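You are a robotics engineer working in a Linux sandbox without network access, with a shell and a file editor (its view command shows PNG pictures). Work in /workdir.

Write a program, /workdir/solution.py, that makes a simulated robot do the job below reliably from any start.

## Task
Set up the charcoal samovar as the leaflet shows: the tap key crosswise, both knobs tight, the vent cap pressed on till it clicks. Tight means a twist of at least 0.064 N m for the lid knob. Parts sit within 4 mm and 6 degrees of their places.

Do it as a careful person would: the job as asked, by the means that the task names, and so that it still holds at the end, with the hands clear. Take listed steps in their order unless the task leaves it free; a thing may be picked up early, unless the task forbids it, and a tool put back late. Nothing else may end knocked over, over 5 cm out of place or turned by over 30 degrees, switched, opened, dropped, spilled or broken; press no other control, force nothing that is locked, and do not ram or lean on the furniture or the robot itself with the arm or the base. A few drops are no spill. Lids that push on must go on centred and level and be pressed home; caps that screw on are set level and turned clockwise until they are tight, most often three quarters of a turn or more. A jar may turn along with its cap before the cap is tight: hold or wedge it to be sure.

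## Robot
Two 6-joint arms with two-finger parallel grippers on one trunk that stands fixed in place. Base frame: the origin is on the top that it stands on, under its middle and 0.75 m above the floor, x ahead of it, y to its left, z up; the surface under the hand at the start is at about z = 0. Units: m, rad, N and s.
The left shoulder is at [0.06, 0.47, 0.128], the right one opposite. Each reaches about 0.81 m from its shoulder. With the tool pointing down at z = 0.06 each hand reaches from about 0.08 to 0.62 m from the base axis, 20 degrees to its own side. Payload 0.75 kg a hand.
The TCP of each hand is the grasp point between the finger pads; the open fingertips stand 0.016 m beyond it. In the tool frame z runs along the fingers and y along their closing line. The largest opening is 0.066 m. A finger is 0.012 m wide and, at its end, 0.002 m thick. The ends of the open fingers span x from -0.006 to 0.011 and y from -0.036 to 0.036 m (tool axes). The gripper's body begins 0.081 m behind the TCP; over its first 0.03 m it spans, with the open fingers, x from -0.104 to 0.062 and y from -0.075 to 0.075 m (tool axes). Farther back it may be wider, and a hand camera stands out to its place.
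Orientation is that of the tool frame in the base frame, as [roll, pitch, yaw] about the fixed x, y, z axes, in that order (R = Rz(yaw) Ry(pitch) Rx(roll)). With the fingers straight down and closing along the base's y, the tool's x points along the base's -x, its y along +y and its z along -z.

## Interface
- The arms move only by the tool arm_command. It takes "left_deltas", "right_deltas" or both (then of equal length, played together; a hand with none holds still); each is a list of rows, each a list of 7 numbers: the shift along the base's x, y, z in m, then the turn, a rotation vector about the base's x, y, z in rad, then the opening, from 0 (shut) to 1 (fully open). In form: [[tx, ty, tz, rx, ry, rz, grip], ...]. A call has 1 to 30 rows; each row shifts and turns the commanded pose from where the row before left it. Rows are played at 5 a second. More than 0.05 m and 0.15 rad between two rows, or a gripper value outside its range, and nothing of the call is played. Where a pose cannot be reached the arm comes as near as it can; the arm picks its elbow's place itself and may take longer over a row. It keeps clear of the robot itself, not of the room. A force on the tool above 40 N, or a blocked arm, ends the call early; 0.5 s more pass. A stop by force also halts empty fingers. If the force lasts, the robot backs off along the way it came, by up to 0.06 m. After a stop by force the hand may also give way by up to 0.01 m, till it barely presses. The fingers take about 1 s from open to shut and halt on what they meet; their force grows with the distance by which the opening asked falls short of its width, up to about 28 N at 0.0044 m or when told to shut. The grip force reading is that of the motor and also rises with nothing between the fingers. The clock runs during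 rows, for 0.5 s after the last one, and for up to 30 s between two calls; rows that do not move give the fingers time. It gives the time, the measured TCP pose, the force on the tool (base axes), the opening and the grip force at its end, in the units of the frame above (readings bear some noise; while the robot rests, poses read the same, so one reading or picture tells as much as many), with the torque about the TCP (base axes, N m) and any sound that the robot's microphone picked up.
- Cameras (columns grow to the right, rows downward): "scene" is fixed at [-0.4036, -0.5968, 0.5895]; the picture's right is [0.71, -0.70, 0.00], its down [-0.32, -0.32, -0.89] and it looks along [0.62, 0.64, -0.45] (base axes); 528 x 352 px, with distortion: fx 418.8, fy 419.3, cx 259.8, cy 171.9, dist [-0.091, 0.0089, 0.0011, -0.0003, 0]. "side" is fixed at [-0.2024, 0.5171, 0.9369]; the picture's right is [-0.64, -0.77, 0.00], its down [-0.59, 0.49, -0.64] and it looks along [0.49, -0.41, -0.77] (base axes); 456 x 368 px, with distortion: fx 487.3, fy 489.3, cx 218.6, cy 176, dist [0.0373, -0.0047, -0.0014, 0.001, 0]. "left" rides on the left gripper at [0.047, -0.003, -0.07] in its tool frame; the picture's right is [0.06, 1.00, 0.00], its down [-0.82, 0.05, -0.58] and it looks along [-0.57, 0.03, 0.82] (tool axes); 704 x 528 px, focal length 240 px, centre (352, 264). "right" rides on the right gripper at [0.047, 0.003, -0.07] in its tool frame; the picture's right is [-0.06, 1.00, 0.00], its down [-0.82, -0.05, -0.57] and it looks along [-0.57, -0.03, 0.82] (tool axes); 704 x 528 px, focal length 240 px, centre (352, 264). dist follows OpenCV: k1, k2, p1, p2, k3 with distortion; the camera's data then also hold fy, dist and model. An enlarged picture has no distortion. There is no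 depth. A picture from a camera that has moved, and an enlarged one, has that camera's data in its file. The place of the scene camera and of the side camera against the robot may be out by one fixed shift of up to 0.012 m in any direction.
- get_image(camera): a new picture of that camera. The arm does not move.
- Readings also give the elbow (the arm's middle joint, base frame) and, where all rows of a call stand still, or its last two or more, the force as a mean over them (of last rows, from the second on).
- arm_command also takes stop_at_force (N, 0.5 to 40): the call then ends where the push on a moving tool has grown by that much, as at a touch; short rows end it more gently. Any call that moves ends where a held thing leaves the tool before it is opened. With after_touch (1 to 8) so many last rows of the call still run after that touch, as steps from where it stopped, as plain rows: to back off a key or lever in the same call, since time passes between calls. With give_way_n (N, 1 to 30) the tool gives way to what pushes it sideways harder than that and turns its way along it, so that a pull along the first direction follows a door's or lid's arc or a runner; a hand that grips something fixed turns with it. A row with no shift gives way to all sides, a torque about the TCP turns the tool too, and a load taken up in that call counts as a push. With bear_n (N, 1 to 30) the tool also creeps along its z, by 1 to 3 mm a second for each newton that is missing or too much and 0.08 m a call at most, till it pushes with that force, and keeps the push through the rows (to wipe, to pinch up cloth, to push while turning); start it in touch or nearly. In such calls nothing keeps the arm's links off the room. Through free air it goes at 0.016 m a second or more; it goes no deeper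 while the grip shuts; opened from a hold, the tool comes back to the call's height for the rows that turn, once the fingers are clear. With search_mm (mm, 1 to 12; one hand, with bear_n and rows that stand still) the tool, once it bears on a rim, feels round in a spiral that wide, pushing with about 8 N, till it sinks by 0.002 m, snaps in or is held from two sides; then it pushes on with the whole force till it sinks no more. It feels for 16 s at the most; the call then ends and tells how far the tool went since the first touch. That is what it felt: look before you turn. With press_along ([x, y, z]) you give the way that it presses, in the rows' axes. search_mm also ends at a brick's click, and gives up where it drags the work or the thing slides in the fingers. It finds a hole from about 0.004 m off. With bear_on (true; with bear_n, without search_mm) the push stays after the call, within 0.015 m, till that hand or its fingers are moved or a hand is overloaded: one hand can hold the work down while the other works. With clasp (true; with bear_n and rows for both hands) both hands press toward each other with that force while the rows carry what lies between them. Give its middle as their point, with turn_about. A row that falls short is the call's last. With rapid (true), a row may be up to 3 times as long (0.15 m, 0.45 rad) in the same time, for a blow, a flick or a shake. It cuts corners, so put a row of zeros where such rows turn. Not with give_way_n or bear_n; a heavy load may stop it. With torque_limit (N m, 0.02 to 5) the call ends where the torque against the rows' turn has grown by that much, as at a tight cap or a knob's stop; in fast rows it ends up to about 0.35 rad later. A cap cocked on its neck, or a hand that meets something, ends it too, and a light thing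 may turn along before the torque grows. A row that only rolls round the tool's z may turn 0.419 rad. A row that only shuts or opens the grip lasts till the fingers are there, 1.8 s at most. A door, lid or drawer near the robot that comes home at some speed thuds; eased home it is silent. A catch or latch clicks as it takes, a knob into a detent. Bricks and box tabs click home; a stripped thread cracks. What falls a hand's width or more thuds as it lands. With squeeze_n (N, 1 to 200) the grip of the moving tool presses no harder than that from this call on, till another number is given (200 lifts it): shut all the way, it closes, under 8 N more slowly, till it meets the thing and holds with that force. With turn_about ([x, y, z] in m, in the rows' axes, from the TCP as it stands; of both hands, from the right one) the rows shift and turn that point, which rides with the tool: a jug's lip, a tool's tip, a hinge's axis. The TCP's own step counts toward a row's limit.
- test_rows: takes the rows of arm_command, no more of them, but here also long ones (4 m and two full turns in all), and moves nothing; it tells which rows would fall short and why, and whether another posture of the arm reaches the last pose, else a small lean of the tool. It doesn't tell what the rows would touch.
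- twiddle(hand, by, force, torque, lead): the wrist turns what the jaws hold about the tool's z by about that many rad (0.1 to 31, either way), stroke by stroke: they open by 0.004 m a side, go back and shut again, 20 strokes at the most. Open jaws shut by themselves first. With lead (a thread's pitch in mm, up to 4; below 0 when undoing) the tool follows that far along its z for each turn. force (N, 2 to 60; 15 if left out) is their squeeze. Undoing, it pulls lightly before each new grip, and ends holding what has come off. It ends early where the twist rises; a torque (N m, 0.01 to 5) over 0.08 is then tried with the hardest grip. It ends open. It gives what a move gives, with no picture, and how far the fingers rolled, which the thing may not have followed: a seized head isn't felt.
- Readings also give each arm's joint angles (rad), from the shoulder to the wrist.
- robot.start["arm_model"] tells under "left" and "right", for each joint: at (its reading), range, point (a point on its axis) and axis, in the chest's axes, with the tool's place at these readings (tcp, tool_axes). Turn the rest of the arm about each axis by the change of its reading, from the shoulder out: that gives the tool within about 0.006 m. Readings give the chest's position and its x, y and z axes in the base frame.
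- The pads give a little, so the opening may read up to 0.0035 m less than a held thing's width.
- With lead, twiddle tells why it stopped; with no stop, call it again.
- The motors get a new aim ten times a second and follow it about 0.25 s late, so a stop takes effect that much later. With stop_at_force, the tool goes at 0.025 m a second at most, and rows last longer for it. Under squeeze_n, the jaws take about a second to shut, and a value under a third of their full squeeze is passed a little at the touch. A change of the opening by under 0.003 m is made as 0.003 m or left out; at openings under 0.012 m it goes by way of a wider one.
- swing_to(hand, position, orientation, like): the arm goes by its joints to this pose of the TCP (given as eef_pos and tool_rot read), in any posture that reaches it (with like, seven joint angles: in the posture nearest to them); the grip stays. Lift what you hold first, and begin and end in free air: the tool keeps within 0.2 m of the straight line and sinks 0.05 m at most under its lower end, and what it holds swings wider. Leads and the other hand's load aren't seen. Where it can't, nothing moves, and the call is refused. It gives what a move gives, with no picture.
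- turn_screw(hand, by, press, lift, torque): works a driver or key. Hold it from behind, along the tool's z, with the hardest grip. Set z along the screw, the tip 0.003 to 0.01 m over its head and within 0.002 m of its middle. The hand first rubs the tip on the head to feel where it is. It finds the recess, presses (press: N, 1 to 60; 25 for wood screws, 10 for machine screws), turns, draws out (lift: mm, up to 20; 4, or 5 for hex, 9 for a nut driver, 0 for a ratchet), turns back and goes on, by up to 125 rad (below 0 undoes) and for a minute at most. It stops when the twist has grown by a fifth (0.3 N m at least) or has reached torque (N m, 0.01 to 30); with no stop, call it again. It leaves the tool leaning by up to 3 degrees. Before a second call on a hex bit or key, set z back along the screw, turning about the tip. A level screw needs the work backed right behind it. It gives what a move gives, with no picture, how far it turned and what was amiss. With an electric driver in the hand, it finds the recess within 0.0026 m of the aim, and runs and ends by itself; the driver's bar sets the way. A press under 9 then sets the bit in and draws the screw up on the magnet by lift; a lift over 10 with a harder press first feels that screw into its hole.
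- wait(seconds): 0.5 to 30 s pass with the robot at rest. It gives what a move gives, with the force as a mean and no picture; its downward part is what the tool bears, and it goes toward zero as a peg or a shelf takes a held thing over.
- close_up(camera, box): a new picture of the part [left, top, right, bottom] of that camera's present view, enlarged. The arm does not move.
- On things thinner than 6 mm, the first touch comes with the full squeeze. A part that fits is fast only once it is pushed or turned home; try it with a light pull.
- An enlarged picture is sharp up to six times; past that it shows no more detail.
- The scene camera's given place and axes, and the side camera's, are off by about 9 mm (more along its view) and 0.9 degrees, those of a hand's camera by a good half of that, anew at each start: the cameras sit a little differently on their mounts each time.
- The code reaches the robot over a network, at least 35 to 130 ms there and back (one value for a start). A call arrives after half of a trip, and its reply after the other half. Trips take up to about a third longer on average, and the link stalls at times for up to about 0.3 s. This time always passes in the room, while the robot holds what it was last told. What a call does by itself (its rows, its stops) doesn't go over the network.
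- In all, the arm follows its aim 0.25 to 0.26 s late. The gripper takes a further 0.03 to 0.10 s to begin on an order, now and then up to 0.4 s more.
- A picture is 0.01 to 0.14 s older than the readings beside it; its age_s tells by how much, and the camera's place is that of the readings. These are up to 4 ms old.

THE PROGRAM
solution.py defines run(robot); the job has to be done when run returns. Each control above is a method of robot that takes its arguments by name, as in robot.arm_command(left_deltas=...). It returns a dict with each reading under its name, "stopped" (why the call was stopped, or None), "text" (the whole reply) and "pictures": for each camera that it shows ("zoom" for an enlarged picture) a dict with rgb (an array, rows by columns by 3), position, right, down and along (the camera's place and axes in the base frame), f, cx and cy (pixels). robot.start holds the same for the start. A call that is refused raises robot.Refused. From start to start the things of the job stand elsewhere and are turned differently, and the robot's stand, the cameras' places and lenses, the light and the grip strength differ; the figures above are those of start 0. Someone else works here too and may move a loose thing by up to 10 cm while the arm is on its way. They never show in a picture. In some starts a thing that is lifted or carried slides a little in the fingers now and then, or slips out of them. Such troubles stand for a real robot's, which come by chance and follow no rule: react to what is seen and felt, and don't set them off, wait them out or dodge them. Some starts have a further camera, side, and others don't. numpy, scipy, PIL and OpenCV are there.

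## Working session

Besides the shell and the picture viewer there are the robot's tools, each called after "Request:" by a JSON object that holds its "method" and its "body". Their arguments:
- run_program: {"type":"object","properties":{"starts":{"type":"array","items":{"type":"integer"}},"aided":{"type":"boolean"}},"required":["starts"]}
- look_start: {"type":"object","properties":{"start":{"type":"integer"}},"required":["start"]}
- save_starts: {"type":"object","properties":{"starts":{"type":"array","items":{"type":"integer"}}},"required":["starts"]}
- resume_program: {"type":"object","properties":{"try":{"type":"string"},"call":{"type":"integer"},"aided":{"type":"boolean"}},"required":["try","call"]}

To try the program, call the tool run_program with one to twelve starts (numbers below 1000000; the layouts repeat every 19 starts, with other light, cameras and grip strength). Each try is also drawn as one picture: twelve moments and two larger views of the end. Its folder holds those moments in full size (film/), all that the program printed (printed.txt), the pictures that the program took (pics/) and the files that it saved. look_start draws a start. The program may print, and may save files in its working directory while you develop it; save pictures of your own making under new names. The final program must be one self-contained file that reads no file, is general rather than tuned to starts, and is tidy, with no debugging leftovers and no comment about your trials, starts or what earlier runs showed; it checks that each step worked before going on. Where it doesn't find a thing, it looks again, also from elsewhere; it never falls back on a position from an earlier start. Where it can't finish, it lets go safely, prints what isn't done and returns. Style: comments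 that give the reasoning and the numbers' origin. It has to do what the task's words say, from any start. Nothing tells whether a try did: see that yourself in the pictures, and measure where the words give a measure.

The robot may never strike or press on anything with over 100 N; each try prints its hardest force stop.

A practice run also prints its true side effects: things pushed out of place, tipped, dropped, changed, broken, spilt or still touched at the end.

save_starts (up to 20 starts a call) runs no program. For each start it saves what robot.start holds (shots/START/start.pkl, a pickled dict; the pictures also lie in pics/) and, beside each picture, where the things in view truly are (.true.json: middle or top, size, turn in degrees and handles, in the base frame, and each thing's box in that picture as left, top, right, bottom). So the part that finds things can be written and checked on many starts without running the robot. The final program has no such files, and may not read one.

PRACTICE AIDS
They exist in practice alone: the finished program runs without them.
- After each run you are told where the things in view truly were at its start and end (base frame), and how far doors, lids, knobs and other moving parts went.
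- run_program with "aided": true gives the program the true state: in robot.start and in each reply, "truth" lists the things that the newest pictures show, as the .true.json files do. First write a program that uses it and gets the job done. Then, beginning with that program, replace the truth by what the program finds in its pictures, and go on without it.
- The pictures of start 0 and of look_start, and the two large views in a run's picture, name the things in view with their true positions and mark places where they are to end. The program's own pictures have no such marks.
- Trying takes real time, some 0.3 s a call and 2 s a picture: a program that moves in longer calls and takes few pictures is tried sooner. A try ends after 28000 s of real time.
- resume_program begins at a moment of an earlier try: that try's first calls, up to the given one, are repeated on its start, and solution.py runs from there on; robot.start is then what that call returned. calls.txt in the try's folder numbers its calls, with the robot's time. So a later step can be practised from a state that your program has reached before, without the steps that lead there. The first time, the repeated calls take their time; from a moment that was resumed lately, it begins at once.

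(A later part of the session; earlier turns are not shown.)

```bash
cd /workdir; cat src/e_*.py
```

```text
# ---------------------------------------------------------------- pictures

class View:
    """A picture from a hand's camera, with the joint angles that it was taken at."""

    def __init__(self, arm, other, picture):
        self.arm, self.rgb = arm, picture["rgb"]
        self.focal, self.centre = picture["f"], np.array([picture["cx"], picture["cy"]]) - 0.5
        stated = np.eye(4)
        stated[:3] = np.transpose([picture[key] for key in ("right", "down", "along", "position")])
        self.q = arm.refined(arm.q, stated, Arm.CAMERA[arm.name])
        self.postures = [(arm, self.q, arm.gap), (other, other.q, other.gap)]
        self.smooth = cv2.GaussianBlur(self.rgb, (0, 0), 0.8)
        self.place()

    def place(self):
        self.pose = self.arm.tool(self.q) @ self.arm.mount()
        self.eye = self.pose[:3, 3]
        self.arms = [thing for posture in self.postures for thing in arm_things(*posture)]

    def shift(self, T):
        """Correct the camera's pose by this motion."""
        self.pose = T @ self.pose
        self.eye = self.pose[:3, 3]

    def project(self, points):
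        """Pixels, and pixels to a metre there."""
        local = (points - self.eye) @ self.pose[:3, :3]
        scale = self.focal / np.maximum(local[..., 2], 1e-3)
        return self.centre + local[..., :2] * scale[..., None], scale

    def shows(self, pixels, border=3):
        return ((pixels > border) & (pixels < np.array(self.rgb.shape[1::-1]) - 1 - border)).all(-1)

    def sees(self, points, things):
        """Which points are in the picture and not behind a thing or an arm?"""
        seen = self.shows(self.project(points)[0])
        for thing, margin in [(t, -0.3 * MM) for t in things] + [(t, 1.5 * MM) for t in self.arms]:
            if seen.any():
                seen[seen] = ~thing.hides(points[seen], self.eye, margin)
        return seen

    def tint(self, colour):
        """How well each pixel has this colour, 0 to 1. Ratios of channels don't change with shade."""
        red, green, blue = np.moveaxis(np.log(self.smooth + np.float32(8)) - self.arm.cast, 2, 0)
        if colour == BRASS:  # green over blue is 0.5 to 1 on brass, 0.3 on the board
            margin = np.minimum(green - blue - 0.42, 0.75 - red + green)
        elif colour == RED:  # red over green is 1 and more on the teapot, 0.4 on the board
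            margin = np.minimum(red - green - 0.62, 0.3 - green + blue)
        else:
            margin = np.minimum(0.19 - np.hypot(red - green, green - blue), 0.5 * (np.log(115) - green))
        return np.clip(0.5 + margin / 0.16, 0, 1).astype(np.float32)

    def cover(self, things):
        """A picture that is 0 where these things or the arms are, and 1 elsewhere."""
        free = np.ones(self.rgb.shape[:2], np.uint8)
        for thing in [*things, *self.arms]:
            for piece in [piece for solid in thing.solids for piece in solid.pieces()]:
                pixels, scale = self.project(apply(thing.pose, piece))
                ahead = scale < self.focal / 0.004
                if ahead.sum() > 2:
                    cv2.fillConvexPoly(free, cv2.convexHull(pixels[ahead].clip(-2e4, 2e4).astype(np.int32)), 0)
        return cv2.erode(free, np.ones((3, 3)), iterations=int(self.focal / 120)).astype(np.float32)


def wide_pixels(camera, points):
    """Where points lie in the whole picture of a hand camera with this pose (or these poses)."""
    local = (points - camera[..., None, :3, 3]) @ camera[..., :3, :3]
    return [352, 264] + 240 * local[..., :2] / np.maximum(local[..., 2:], 1e-3)


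def in_sight(points, camera, things):
    """Which of the points would a hand camera with this pose see past these things?"""
    seen = (abs(wide_pixels(camera, points) - [352, 264]) < [340, 250]).all(1)
    for thing in things:
        if seen.any():
            seen[seen] = ~thing.hides(points[seen], camera[:3, 3], 0)
    return seen


def sample(image, pixels):
    """The image's values at an array of pixels (rows, columns, 2)."""
    return cv2.remap(image, pixels.astype(np.float32), None, cv2.INTER_LINEAR, borderMode=cv2.BORDER_REPLICATE)


def matches(views):
    """Rays to the same feature from two views: both views' numbers and both rays, as arrays."""
    sift, features = cv2.SIFT_create(1200, contrastThreshold=0.03), []
    for view in views:
        keys, codes = sift.detectAndCompute(cv2.cvtColor(view.rgb, cv2.COLOR_RGB2GRAY), None)
        pixels = cv2.KeyPoint_convert(keys) - 0.25  # SIFT's doubled first octave shifts them by this
        features.append((np.c_[(pixels - view.centre) / view.focal, np.ones(len(keys))],
                         np.sqrt(codes / codes.sum(1, keepdims=True))))
    found = []
    for i, j in itertools.combinations(range(len(views)), 2):
        likeness = features[i][1] @ features[j][1].T
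        each, best = np.arange(len(likeness)), likeness.argmax(1)
        first = likeness[each, best]
        good = first >= likeness.max(0)[best]
        likeness[each, best] = 0
        good &= 1 - first < 0.6 * (1 - likeness.max(1))  # Lowe's ratio test, squared
        a, b = features[i][0][good], features[j][0][best[good]]
        stays = np.linalg.norm(a - b, axis=1) < 0.015  # the hand's own fingers
        found.append(np.c_[np.tile([i, j], (len(a), 1)), a, b][~stays])
    found = np.vstack(found)
    return found[:, 0].astype(int), found[:, 1].astype(int), found[:, 2:5], found[:, 5:]


def calibrate(arms, views):
    """Find the joints' zeros and the cameras' mounts at which matched rays meet.

    The motors' readings are off by degrees, but by the same in every posture. Returns the
    points where the rays met.
    """
    i, j, a, b = matches(views)
    owner, q = np.array([arms.index(v.arm) for v in views]), np.array([v.q for v in views])
    # How far each error is expected to go, from the data sheet. It settles what rays can't show.
    expected = np.tile([1.5 * DEG, 0.5 * DEG, 0.5 * DEG] + [4 * DEG] * 3 + [5 * MM] * 3 + [0.4 * DEG] * 3
                       + [1 * MM] * 3 + [0.2 * DEG] * 2, 2)

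    def rays(errors):
        poses = np.zeros((len(views), 4, 4))
        for k, (arm, own) in enumerate(zip(arms, errors.reshape(2, -1))):
            poses[owner == k] = arm.tool(q[owner == k], own) @ arm.mount(own)
        R, eye = poses[:, :3, :3], poses[:, :3, 3]
        u, v = np.einsum("nij,nj->ni", R[i], a), np.einsum("nij,nj->ni", R[j], b)
        across = np.cross(eye[i] - eye[j], v), np.cross(eye[i] - eye[j], u)
        slope = [np.einsum("nij,ni->nj", R[k][:, :, :2], c) for k, c in zip((i, j), across)]
        miss = views[0].focal * (u * across[0]).sum(1) / np.linalg.norm(np.hstack(slope), axis=1)
        return miss, eye[i], unit(u), eye[j], unit(v)

    errors = np.concatenate([arm.errors for arm in arms])
    for scale in (20, 10, 5, 3, 2, 1, 1, 0.6, 0.6, 0.4, 0.4, 0.4, 0.4):
        miss = rays(errors)[0]
        J = np.transpose([rays(errors + step)[0] - miss for step in np.eye(len(errors)) * 1e-6]) / 1e-6
        # Neighbouring matches share their errors, so each counts as a tenth of a measurement.
        weight = 0.1 / (scale ** 2 + miss ** 2) * (abs(miss) < 5 * scale)
        errors = errors - np.linalg.solve(J.T * weight @ J + np.diag(expected ** -2.0),
                                          J.T @ (weight * miss) + errors / expected ** 2)
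    for arm, own in zip(arms, errors.reshape(2, -1)):
        arm.errors = own
        # The fingers, low in every picture, are grey: they tell the camera's colour cast.
        grey = np.log(np.median([v.smooth[400:460, 150:200] for v in views if v.arm is arm], (0, 1, 2)) + 8)
        arm.cast = grey - grey.mean()
    for view in views:
        view.place()
    miss, p, u, r, v = rays(errors)
    normal = np.cross(u, v)
    square = (normal ** 2).sum(1) + 1e-12
    reach = (np.cross(r - p, v) * normal).sum(1) / square
    good = (abs(miss) < 0.7) & (square > np.sin(8 * DEG) ** 2) & (reach > 0)
    return (p + reach[:, None] * u)[good]


# ---------------------------------------------------------------- fitting a shape to its edges

SURE = 0.48  # a part's mean agreement is 0.55 to 0.85 where it is, and under 0.4 on anything else


def clearest(thing, views, others, count):
    """Those views that show the thing largest and most whole."""
    points = apply(thing.pose, thing.skin(thing.radius / 2))
    return sorted(views, key=lambda v: -v.sees(points, others).mean() * v.project(thing.middle)[1])[:count]


def outline(thing, view, others, spacing, solids=None):
    """Points and directions of those edges of the thing that the view should show."""
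    eye = apply(inv(thing.pose), view.eye)
    points, ways = map(np.vstack, zip(*[solid.edges(eye, spacing) for solid in solids or thing.solids]))
    points, ways = apply(thing.pose, points), ways @ thing.pose[:3, :3].T
    seen = view.sees(points, [thing, *others])
    return points[seen], ways[seen]


def edge_clues(thing, view, others, reach, solids=None):
    """Search across each edge of the thing that the view should show for edges in the picture.

    Returns, for each point on an edge, how a shift and turn of the thing moves it across the
    edge, and the offsets (both in metres at the thing) and strengths of the picture's edges.
    """
    points, ways = outline(thing, view, others, np.clip(thing.radius / 22, 1 * MM, 4 * MM), solids)
    if not len(points):
        return np.zeros((0, 6)), np.zeros((0, 4)), np.zeros((0, 4)), 1.0
    across = unit(np.cross(points - view.eye, ways))
    pixels = view.project(points)[0]
    along = unit(view.project(points + 1e-4 * ways)[0] - pixels)
    normal = along[:, ::-1] * [1, -1]
    scale = ((view.project(points + 1e-4 * across)[0] - pixels) * normal).sum(1) / 1e-4
    half = int(np.clip(reach * np.median(abs(scale)), 3, 40)) + 2
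    steps = np.arange(-half, half + 1.0)
    line = pixels[:, None] + steps[:, None] * normal[:, None]
    colour = sum(sample(view.smooth, line + k * along[:, None]).astype(np.float32) for k in (-1.5, 0, 1.5)) / 3
    contrast = np.linalg.norm(colour[:, 2:] - colour[:, :-2], axis=2) / (colour[:, 1:-1].mean(2) + 40)
    left, middle, right = contrast[:, :-2], contrast[:, 1:-1], contrast[:, 2:]
    peak = (middle > left) & (middle >= right) & view.shows(line[:, 2:-2], 0)
    offset = steps[2:-2] + 0.5 * (left - right) / np.minimum(left - 2 * middle + right, -1e-6)
    # The grain gives contrasts of up to 0.03; from 0.2 on an edge is as sure as it gets.
    strength = np.where(peak, np.clip((middle - 0.03) / 0.17, 0, 1) ** 0.5, 0)
    best = np.argsort(-strength * np.exp(-(steps[2:-2] / half) ** 2), 1)[:, :4]
    return (np.c_[across, np.cross(points - thing.middle, across)],
            np.take_along_axis(offset, best, 1) / scale[:, None], np.take_along_axis(strength, best, 1),
            1 / np.median(abs(scale)))


def agreement(thing, views, others, solids=None, blur=0.4 * MM):
    """For each point on the thing's edges, 0 to 1: do the pictures have an edge there?"""
    result = [np.zeros(3)]  # a thing that is hardly seen is not confirmed
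    for view in views:
        _, offset, strength, pixel = edge_clues(thing, view, others, 2 * blur, solids)
        result.append((strength * np.exp(-0.5 * (offset / max(blur, 0.7 * pixel)) ** 2)).max(1))
    return np.concatenate(result)


def fit(thing, views, others=(), reaches=(4, 2, 1), solids=None, doubt=(10 * MM, 15 * DEG)):
    """The thing, moved so that its edges lie on the pictures'. reaches: how far to search (mm)."""
    first = thing
    prior = np.repeat(doubt, 3) ** -2.0
    for reach in np.array(reaches) * MM:
        clues = [edge_clues(thing, view, others, reach, solids) for view in views]
        J, offset, strength = (np.vstack([clue[k] for clue in clues]) for k in range(3))
        pixel = np.concatenate([np.full(len(clue[0]), clue[3]) for clue in clues])
        gone = between(first.pose @ shift(first.centre), thing.pose @ shift(thing.centre))
        step = np.zeros(6)
        for share in (0.6, 0.5, 0.4, 0.35, 0.3, 0.25, 0.25, 0.25):
            blur = np.maximum(share * reach, 0.6 * pixel)
            miss = offset - (J @ step)[:, None]
            belief = strength * np.exp(-0.5 * (miss / blur[:, None]) ** 2)
            belief /= (belief.sum(1, keepdims=True) + 0.2) * blur[:, None] ** 2 * 10
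            step += np.linalg.solve(J.T * belief.sum(1) @ J + np.diag(prior),
                                    J.T @ (belief * miss).sum(1) - prior * (gone + step))
        thing = thing.at(moved(thing.pose @ shift(thing.centre), step) @ shift(-thing.centre))
    return thing


def spun(thing, views, others):
    """The thing, turned about its axis to where its handles, studs and the like are seen."""
    def merit(twin, blur):
        return (agreement(twin, views, others, twin.solids[1:], blur) - 0.3).sum()

    best = max([thing.at(thing.pose @ T) for T in about(2, np.arange(0, 360, 4) * DEG)],
               key=lambda twin: merit(twin, 1.5 * MM))
    # Pairs of studs and handles look the same half a turn on; only a close fit tells which it is.
    return max([fit(best.at(best.pose @ about(2, angle)), views, others, (3, 2, 1.5, 1)) for angle in (0, np.pi)],
               key=lambda twin: merit(twin, 0.5 * MM))


def edge_maps(view, zoom):
    """The picture, shrunk, as eight maps: is there an edge near here that runs this way?"""
    small = cv2.resize(view.rgb, None, fx=zoom, fy=zoom, interpolation=cv2.INTER_AREA).astype(np.float32)
    small = cv2.GaussianBlur(small, (0, 0), 0.5)
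    x, y = (cv2.Sobel(small, -1, *order) / 4 / (small.mean(2, keepdims=True) + 40) for order in ((1, 0), (0, 1)))
    square = (x * x + y * y).sum(2) + 1e-9
    strength = np.clip((np.sqrt(square) - 0.06) / 0.2, 0, 1)
    maps = [strength * (((y * np.cos(angle) - x * np.sin(angle)) ** 2).sum(2) / square) ** 4
            for angle in np.arange(8) * np.pi / 8]
    return np.array([cv2.GaussianBlur(cv2.dilate(m.astype(np.float32), np.ones((3, 3))), (0, 0), 1) for m in maps])


def search(guesses, views, others, span):
    """Slide each guess by up to span (x, y, z) to where its edges match best; best first."""
    thing = guesses[0]
    cell = np.clip(thing.radius / 30, 0.5 * MM, 2.5 * MM)
    shifts = np.array(list(itertools.product(*[np.arange(-s, s + cell, 1.5 * cell) for s in span])))
    scores = np.zeros((len(guesses), len(shifts)))
    for view in views:
        centre, scale = view.project(thing.middle)
        zoom = min(1, 1 / (scale * cell))
        offsets = np.rint((view.project(thing.middle + shifts)[0] - centre) * zoom).astype(int).clip(-70, 70)
        reach = abs(offsets).max() + 1
        maps = np.pad(edge_maps(view, zoom), [(0, 0), (reach, reach + 1), (reach, reach + 1)])
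        windows = np.lib.stride_tricks.sliding_window_view(maps, (2 * reach + 1,) * 2, (1, 2))
        for score, guess in zip(scores, guesses):
            points, ways = outline(guess, view, others, 5 * cell)
            pixels = view.project(points)[0]
            along = view.project(points + 1e-4 * ways)[0] - pixels
            way = np.rint(np.arctan2(along[:, 1], along[:, 0]) * 8 / np.pi).astype(int) % 8
            column, row = ((pixels + 0.5) * zoom).astype(int).T
            total = windows[way, row, column].sum(0) / (len(way) + 5)
            score += total[offsets[:, 1] + reach, offsets[:, 0] + reach]
    return [guesses[k].at(shift(shifts[scores[k].argmax()]) @ guesses[k].pose) for k in np.argsort(-scores.max(1))]


def ways_to_lie(thing, place, floor):
    """The thing on the floor at this place (x, y), in each way that it may have come to rest."""
    skin, guesses = thing.skin(thing.radius / 6), []
    for tilt in thing.tilts:
        count = 36 if abs(np.sin(tilt)) > 0.5 or not (thing.round or tilt) else 8 if abs(np.sin(tilt)) > 0.1 else 1
        for yaw in np.arange(count) * 2 * np.pi / count:
            T = about(2, yaw) @ about(1, tilt) @ shift(-thing.centre)
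            guesses.append(thing.at(shift(*place, floor - apply(T, skin)[:, 2].min()) @ T))
    return guesses


def recognise(guesses, views, others, span, spin=True):
    """The best fit that one of the guesses leads to, and how well the pictures agree with it."""
    best, merit = guesses[0], 0
    for guess in search(guesses, views, others, span)[:5]:
        thing = fit(guess, views, others, [*np.array([2.5, 1.6, 1]) * np.clip(guess.radius / 0.025, 1, 2.5), 1.5, 1])
        score = agreement(thing, views, others).mean()
        if score > merit:
            best, merit = thing, score
        if merit > 0.7:
            break
    if spin and len(best.solids) > 2:
        best = spun(best, views, others)
    return best, agreement(best, views, others).mean()


# ---------------------------------------------------------------- finding a part by its colour

class Votes:
    """A grid of cells, each with the share of the views in which it has a colour."""

    def __init__(self, views, colour, others, low, high, cell):
        self.low, self.cell = np.array(low), cell
        grid = np.stack(np.meshgrid(*map(np.arange, low, high, [cell] * 3), indexing="ij"), -1)
        flat = grid.astype(np.float32).reshape(len(grid), -1, 3)
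        total = 0
        for view in views:
            free = view.cover(others)
            pixels, scale = view.project(flat)
            total = total + (scale < view.focal / 0.02)[..., None] * cv2.remap(
                np.dstack([view.tint(colour) * free, free]), pixels.astype(np.float32), None, cv2.INTER_LINEAR)
        votes, seen = np.moveaxis(total.reshape(*grid.shape[:3], 2), -1, 0)
        # A cell that few views show is neither surely filled nor surely empty.
        doubt = min(0.7, 0.1 * len(views))
        self.surely = (votes / (seen + doubt)) ** 2
        self.maybe = ((votes + doubt) / (seen + doubt)) ** 2

    def cells(self, points):
        index = np.rint((points - self.low) / self.cell).astype(int).clip(0, np.array(self.surely.shape) - 1)
        return tuple(np.moveaxis(index, -1, 0))

    def peaks(self, radius, count):
        """The middles (x, y) of the strongest patches of about this radius."""
        size = 0.4 * radius / self.cell
        flat = (cv2.GaussianBlur(self.surely.max(2).astype(np.float32), (0, 0), size)
                - 0.5 * cv2.GaussianBlur(self.maybe.max(2).astype(np.float32), (0, 0), 3 * size))
        tops = np.argwhere(flat >= cv2.dilate(flat, np.ones((int(4 * size) | 1,) * 2)))
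        return self.low[:2] + self.cell * tops[np.argsort(-flat[tuple(tops.T)])[:count]]

    def guess(self, thing, place, floor):
        """How well the thing, lying at its best near this place, fills the cells, and the thing so."""
        random = np.random.default_rng(0)
        skin = random.permutation(thing.skin(thing.radius / 10))[:150]
        shell = thing.centre + random.uniform(-1, 1, (6000, 3)) * (thing.radius + 4 * self.cell)
        apart = thing.at(np.eye(4)).distance(shell)
        shell = shell[(apart > 1.5 * self.cell) & (apart < 4 * self.cell)][:150]
        steps = np.arange(-4, 5) * max(0.08 * thing.radius, self.cell)
        shifts = np.array(list(itertools.product(place[0] + steps, place[1] + steps,
                                                 floor + np.array([0, 4, 8]) * MM)))[:, None]
        found = []
        for tilt in thing.tilts:
            for yaw in [0] if thing.round and abs(np.sin(tilt)) < 0.1 else np.arange(0, 360, 30) * DEG:
                T = about(2, yaw) @ about(1, tilt) @ shift(-thing.centre)
                T = shift(0, 0, -apply(T, skin)[:, 2].min()) @ T
                outside = apply(T, shell)
                score = (self.surely[self.cells(apply(T, skin) + shifts)].mean(1)
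                         - self.maybe[self.cells(outside[outside[:, 2] > 0] + shifts)].mean(1))
                found.append((score.max(), thing.at(shift(shifts[score.argmax(), 0]) @ T, rough=True)))
        return max(found, key=lambda guess: guess[0])


def leaning_board(points):
    """The leaflet: the steep plane on which most of the points lie, as a slab down to the table."""
    points = points[(abs(points - [0.4, 0, 0.17]) < [0.4, 0.65, 0.14]).all(1)]
    random, best = np.random.default_rng(0), points[:0]
    for a, b, c in random.choice(points, (300, 3)) if len(points) else []:
        normal = unit(np.cross(b - a, c - a))
        on = points[abs((points - a) @ normal) < 3 * MM]
        if 0.01 < abs(normal[2]) < 0.7 and len(on) > len(best):
            best, facing = on, normal * np.sign(normal[2])
    if len(best) < 40:
        return None
    across = unit(np.cross(UP, facing))
    rise, middle = np.cross(facing, across), best.mean(0)
    ends = np.percentile((best - middle) @ across, [1, 99]) + [-0.03, 0.03]  # its margins are blank
    top = np.percentile(best[:, 2], 99) + 0.025
    face = np.array([middle + end * across + (z - middle[2]) / rise[2] * rise for end in ends for z in (0, top)])
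    return Thing("leaflet", [Hull(np.vstack([face, face * [1, 1, 0] - 0.07 * facing * [1, 1, 0]]) / MM)])
```

```bash
cd /workdir; cat src/f_*.py src/g_*.py
```

```text
# ---------------------------------------------------------------- keeping clear of things

class World:
    """Where things are, as last seen, and ways for an arm between them."""

    ROOM = 0.014  # kept free on the way: a moving arm cuts corners and trails by about this much
    FAR = 0.025   # greater distances aren't worked out
    FINGER_POINTS = [finger.skin(4 * MM) for finger in FINGERS]
    PALM_POINTS = PALM.skin(14 * MM)

    def __init__(self, arms):
        self.arms = arms
        self.things = {}
        self.floor = 0.0
        self.random = np.random.default_rng(0)

    def scene(self, *without):
        """All that stands about or is held, except the things with these names."""
        held = [arm.held.at(arm.tool() @ arm.held.pose) for arm in self.arms if arm.held]
        return [thing for thing in [*self.things.values(), *held] if thing.name not in without]

    def imagine(self, *things):
        """The world as it would be with these things there."""
        twin = copy.copy(self)
        twin.things = {**self.things, **{thing.name: thing for thing in things}}
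        return twin

    def blinds(self, *without):
        """All that can block a view of the other things."""
        return self.scene("board", *without) + [TRUNK] + [ARM_FOOT.at(shift(a.shoulder)) for a in self.arms]

    def clearance(self, arm, qs, gap=None, held=None, without=(), alone=False):
        """For each posture, how far the arm and what it holds stay from everything else."""
        qs = np.atleast_2d(qs)
        result = np.full(len(qs), -1.0)
        valid = np.flatnonzero(np.isfinite(qs).all(1))
        for first in range(0, len(valid), 200):
            some = valid[first:first + 200]
            result[some] = self.room(arm, qs[some], arm.gap if gap is None else gap, held, without, alone)
        return result

    def room(self, arm, qs, gap, held, without, alone):
        elbow, wrist, tool = (arm.base(arm.errors) @ T for T in arm.chain(qs + arm.errors[:6]))
        fine = [self.FINGER_POINTS[0] + [0, gap / 2, 0], self.FINGER_POINTS[1] - [0, gap / 2, 0]]
        if held:
            fine.append(apply(held.pose, held.skin(max(4 * MM, held.radius / 8))))
        local = np.vstack([*fine, self.PALM_POINTS])
        hand = local @ tool[:, :3, :3].transpose(0, 2, 1) + tool[:, None, :3, 3]
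        elbow, wrist = elbow[:, None, :3, 3], wrist[:, None, :3, 3]
        share = np.linspace(0, 1, 10)[:, None]
        links = np.hstack([elbow + share * (wrist - elbow), elbow + 0.45 * share * (arm.shoulder - elbow)])
        other = self.arms[arm is self.arms[0]]
        obstacles = [(thing, 0) for thing in self.scene(*without, arm.held and arm.held.name)]
        obstacles += [(TRUNK, 0.01)] + [(ARM_FOOT.at(shift(a.shoulder)), 0.01) for a in self.arms]
        if not alone:
            obstacles += [(thing, 0.02) for thing in arm_things(other, other.q, other.gap)]
        least = np.full(len(qs), self.FAR)
        # Fingers are drawn exactly, the palm only by its edges and the links by their axes.
        count = len(local) - len(self.PALM_POINTS)
        for points, pad in ((hand[:, :count], 0), (hand[:, count:], 0.008), (links, 0.045)):
            flat = points.reshape(-1, 3)
            low, high = flat.T.copy().min(1), flat.T.copy().max(1)
            room = flat[:, 2] - self.floor
            for thing, extra in obstacles:
                limit = self.FAR + pad + extra
                if np.linalg.norm(np.clip(thing.middle, low, high) - thing.middle) < thing.radius + limit:
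                    room = np.minimum(room, thing.distance(flat, limit) - extra)
            least = np.minimum(least, room.reshape(len(qs), -1).min(1) - pad)
        # The camera's bracket can swing into the arm's own forearm.
        palm, forearm = hand[:, local[:, 0] < -0.05] - wrist, unit(elbow - wrist)
        along = np.maximum((palm * forearm).sum(2, keepdims=True), 0.06)
        own = np.linalg.norm(palm - along * forearm, axis=2).min(1)
        return np.where(own > 0.04, least, -1.0)

    def route(self, arm, goal):
        """Corners of a clear joint-space way to the goal: straight, over the top, or by a search."""
        ends = np.array([arm.q, goal])
        tight = self.clearance(arm, ends, held=arm.held) - 1.5 * MM

        def clear(a, b):
            qs = np.linspace(a, b, int(abs(b - a) @ [45, 45, 40, 15, 18, 9]) + 2)
            # Near a tight end the way need only grow roomier.
            need = (tight + 0.04 * np.linalg.norm(qs[:, None] - ends, axis=2)).min(1).clip(max=self.ROOM)
            return all((self.clearance(arm, qs[k::3], held=arm.held) >= need[k::3]).all() for k in range(3))

        def shortened(path):
            for last in range(len(path) - 1, 1, -1):
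                if clear(path[0], path[last]):
                    return [path[last]] + shortened(path[last:])
            return [path[1]] + shortened(path[1:]) if len(path) > 1 else []

        if clear(*ends):
            return [goal]
        for height in (0.12, 0.2, 0.3, 0.36, 0.42):
            raised = [arm.solve(shift(0, 0, max(height - T[2, 3], 0)) @ T) for T in arm.tool(ends)]
            path = [ends[0], *[q for q in raised if np.isfinite(q).all()], goal]
            if all(clear(a, b) for a, b in zip(path, path[1:])):
                return shortened(path)
        trees = [[[ends[0]]], [[goal]]]  # each branch is a whole way from its root
        for attempt in range(600):
            grown, far = trees[attempt % 2], trees[1 - attempt % 2]
            q = self.random.normal(ends[0] + self.random.random() * (goal - ends[0]), 0.5).clip(arm.low, arm.high)
            branch = min(grown, key=lambda way: np.linalg.norm(way[-1] - q))
            q = branch[-1] + (q - branch[-1]) * min(1, self.random.uniform(0.1, 0.6) / np.linalg.norm(q - branch[-1]))
            if clear(branch[-1], q):
                grown.append(branch + [q])
                meets = min(far, key=lambda way: np.linalg.norm(way[-1] - q))
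                if clear(q, meets[-1]):
                    path = grown[-1] + meets[::-1]
                    return shortened(path[::-1] if attempt % 2 else path)
        raise Trouble(f"the {arm.name} arm has no clear way")


# ---------------------------------------------------------------- looking

def framed(things):
    """Points round these things, with a margin, for a close-up to show."""
    points = np.vstack([apply(thing.pose, thing.skin(thing.radius / 3)) for thing in things])
    out = points - points.mean(0)
    return points + 0.3 * out + 0.008 * unit(out)


class Eyes:
    """Takes pictures with the hand cameras and keeps the world up to date."""

    # Postures of the left arm (the right one's are their mirror images) that show every spot of the
    # table at least four times and bend each joint enough to tell its error from the others'.
    SURVEY = np.array([
        [-1.57, 0.25, 1.09, 0.71, 1.72, -1.29], [-0.73, 0.16, 1.23, -0.75, 1.77, -1.32],
        [-0.85, 0.27, 0.91, 0.42, 1.94, -1.88], [-1.13, -0.68, 1.70, -0.20, 1.65, -1.78],
        [0.05, -0.25, 1.41, -0.29, 1.98, -1.64], [0.16, -0.65, 2.52, -0.94, 1.53, -1.24],
        [-1.40, -0.75, 2.22, 0.09, 1.69, -0.17], [-1.67, -0.01, 1.52, 0.09, 1.97, 0.28],
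        [-1.69, 0.02, 1.80, 0.14, 1.56, 1.77], [-1.50, 0.19, 1.18, 0.71, 1.61, 1.62],
        [-1.48, -0.74, 1.88, 0.46, 1.79, 1.35], [-0.01, 0.06, 1.30, -0.84, 1.97, 1.40],
        [0.17, -0.44, 2.39, -0.90, 1.81, 1.79], [-0.13, -0.72, 2.60, -0.88, 0.92, 1.73]])
    REST = np.array([-0.3, -0.7, 1.85, 0, 1.75, 0])  # folded up beside its foot, out of the way

    def __init__(self, body, world):
        self.body, self.world = body, world

    def go(self, arm, q, rest=0):
        stopped = self.body.follow(arm, self.world.route(arm, q), rest=rest)
        if stopped:
            raise Trouble(f"the {arm.name} arm was stopped on its way: {stopped}")

    def park(self, arm):
        q = self.REST * arm.mirror
        if abs(arm.q - q).max() > 0.1:
            self.go(arm, q)

    def picture(self, arm, points=None):
        """The whole view of the arm's camera, or a close-up of these points."""
        if points is None:
            picture = self.body.robot.get_image(camera=arm.name)["pictures"][arm.name]
        else:
            pixels = wide_pixels(arm.tool() @ arm.mount(), points)
            low, high = pixels.min(0), pixels.max(0)
            # A sixth of the picture's width is as far as enlarging helps.
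            half = np.array([4, 3]) * np.clip(((high - low) / [8, 6]).max(), 14.75, 88)
            middle = np.clip((low + high) / 2, half, [704, 528] - half)
            picture = self.body.robot.close_up(
                camera=arm.name, box=[*map(float, middle - half), *map(float, middle + half)])["pictures"]["zoom"]
        return View(arm, self.body.other(arm), picture)

    def viewpoint(self, arm, points, rise, earlier=(), bearing=None):
        """A posture from which the arm's camera sees these points well.

        It looks down at about the angle rise, and from as far round from the earlier views as it
        can. Returns how good it is and the posture.
        """
        random, count = self.world.random, 4000
        middle = (points.min(0) + points.max(0)) / 2
        nearest = max(0.13, 2.2 * np.linalg.norm(points - middle, axis=1).max())
        away = nearest + random.uniform(0, 0.16, count)
        slope = np.clip(rise + random.normal(0, 12 * DEG, count), 0, 88 * DEG)
        ways = around(np.cos(slope), random.uniform(-np.pi, np.pi, count), np.sin(slope))
        # The fingers fill the lower half of the picture, so aim with a spot in the upper half.
        cameras = (about(2, np.arctan2(ways[:, 1], ways[:, 0])) @ about(1, -np.pi / 2 - slope)
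                   @ about(2, random.uniform(-np.pi, np.pi, count))
                   @ about(0, -random.uniform(14, 32, count) * DEG) @ about(1, random.uniform(-25, 25, count) * DEG))
        cameras[:, :3, 3] = middle + away[:, None] * ways
        tools = cameras @ inv(arm.mount())
        qs = arm.solve(tools)
        # The calibration holds best with the hand pointing down, as in the survey.
        cost = ((away - nearest) / 0.15 + abs(slope - rise) / (30 * DEG) + 0.1 * abs(qs - arm.q).sum(1)
                + 1.5 * np.maximum(0, tools[:, 2, 2] + 0.7))
        for view in earlier:
            cost += 2.5 * (ways @ unit(view.eye - middle)) ** 4
        order = np.argsort(cost)[:min(400, np.isfinite(cost).sum())]
        things = self.world.scene(arm.held and arm.held.name)
        other = self.body.other(arm)
        best = (np.inf, None)
        for some in np.array_split(order, 16):
            if len(some) and cost[some[0]] < best[0]:
                for k in some[self.world.clearance(arm, qs[some], held=arm.held) > 0.022]:
                    if cost[k] < best[0]:
                        blocking = things + arm_things(arm, qs[k], arm.gap)[:2] + arm_things(other, other.q, other.gap)
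                        seen = in_sight(points, cameras[k], blocking)
                        best = min(best, (cost[k] + 5 * (1 - seen.mean()), qs[k]), key=lambda pair: pair[0])
        return best

    def look(self, things, rises, arms, earlier=()):
        """Close-ups of these things from several sides."""
        views = list(earlier)
        points = np.vstack([apply(t.pose, t.skin(t.radius / 3)) for t in things])
        for rise in rises:
            (cost, q), arm = min([(self.viewpoint(arm, points, rise * DEG, views), arm) for arm in arms],
                                 key=lambda choice: choice[0][0])
            if q is not None:
                self.go(arm, q, rest=2)
                views.append(self.picture(arm, framed(things)))
        return views[len(earlier):]

    def survey(self, arms):
        views = []
        for arm in arms:
            self.park(self.body.other(arm))
            for q in self.SURVEY * arm.mirror:
                if self.world.clearance(arm, q)[0] > 0.01:
                    self.go(arm, q, rest=2)
                    views.append(self.picture(arm))
        return views

    def take_stock(self, parts):
        """Calibrate the arms, then find the leaflet, the samovar, the board and these parts."""
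        world, arms = self.world, self.body.arms
        # Till something is known, stay out of the room that the job's things could take up.
        world.things = {"unknown": Thing("unknown", [
            block((140, 800), (-250, 250), (0, 255)), block((340, 800), (-600, 600), (0, 265)),
            block((-100, 800), (-350, 350), (0, 100)), block((150, 800), (-600, 600), (0, 100))])}
        for arm in arms:
            self.body.sync(arm)
        views = self.survey(arms)
        self.park(arms[1])
        leaflet = leaning_board(calibrate(arms, views))
        world.things = {leaflet.name: leaflet} if leaflet else {}
        others = world.blinds()
        # Only the samovar's brass stands higher than 0.1 m.
        place = Votes(views, BRASS, others, (0, -0.4, 0.1), (0.6, 0.4, 0.26), 0.008).peaks(0.075, 1)[0]
        samovar = SAMOVAR.at(shift(*place, 0.008))
        best = clearest(samovar, views, others, 8)
        samovar = fit(samovar, best, others, (25, 18, 12, 8, 5, 3), samovar.solids[:1], (15 * MM, 1 * DEG))
        samovar = spun(samovar, best[:5], others)
        if agreement(samovar, best, others, blur=0.8 * MM).mean() < 0.35:
            raise Trouble("the samovar isn't to be seen")
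        board = BOARD.at(shift(samovar.pose[:3, 3]) @ about(2, yaw_of(samovar.pose)) @ shift(-0.035, 0, 0))
        board = fit(board, views, [samovar, *others], (20, 12, 6, 3, 2))
        level = shift(*board.pose[:2, 3], samovar.pose[2, 3]) @ about(2, yaw_of(board.pose))
        world.floor = level[2, 3] - 0.008
        for thing in (samovar, BOARD.at(level), STAND.at(level)):
            world.things[thing.name] = thing
        for part in parts:
            world.things[part.name] = self.sightings(part, views)[0]
        for part in sorted(parts, key=lambda part: -world.things[part.name].middle[1]):
            self.find(part.name)

    def sightings(self, part, views):
        """Where the part's colour shows in these views apart from what is known; likeliest first."""
        floor = self.world.floor
        votes = Votes(views, part.colour, self.world.blinds(part.name, STAND.name), (-0.1, -0.5, floor),
                      (0.65, 0.5, floor + 2 * part.centre[2] + 0.03), np.clip(part.radius / 12, 3 * MM, 10 * MM))
        guesses = [votes.guess(part, place, floor) for place in votes.peaks(part.radius, 5)]
        return [thing for _, thing in sorted(guesses, key=lambda guess: -guess[0])]

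    def inspect(self, guess):
        """The part, exactly, if it lies about where it is guessed to."""
        world = self.world
        world.things[guess.name] = guess
        arm = min(self.body.arms, key=lambda arm: np.linalg.norm(arm.shoulder - guess.middle))
        self.park(self.body.other(arm))
        views = self.look([guess], (70, 45, 45), [arm])
        span = 0.012 + 0.2 * guess.radius
        guesses = [guess, *ways_to_lie(guess, guess.middle[:2], world.floor + 0.005)]
        thing, merit = recognise(guesses, views, world.blinds(guess.name), (span, span, 0.007))
        return thing if merit > SURE else None

    def locate(self, part, base, views):
        """The part and how sure that is, measured against the thing (named) that it sits on or is to go on.

        Each picture is first shifted so that it agrees on that thing, so the arms' errors drop out.
        """
        world = self.world
        others = [*world.blinds(base, part.name), part]
        anchor = world.things[base] = fit(world.things[base], views, others, (4, 3, 2, 1.2), doubt=(2 * MM, 1 * DEG))
        for view in views:
            there = fit(anchor, [view], others, (1.5, 1), doubt=(0.7 * MM, 0.15 * DEG))
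            view.shift(anchor.pose @ inv(there.pose))
        seen, merit = recognise([part], views, world.blinds(part.name), (0.007,) * 3, spin=False)
        log(' locate', part.name, between(part.pose, seen.pose) * 1e3, merit, 'base', agreement(anchor, views, others).mean())
        keep(views, [anchor, seen])
        return seen, merit

    def find(self, name):
        """Look closely at a part; if it isn't where it was, look for it everywhere."""
        world = self.world
        last = world.things[name]
        thing = self.inspect(last)
        for _ in range(2):
            if not thing:
                guesses = self.sightings(last, self.survey(self.body.arms))
                thing = next(filter(None, map(self.inspect, guesses[:3])), None)
        if not thing:
            raise Trouble(f"the {name} isn't to be seen")
        world.things[name] = thing
        return thing
```

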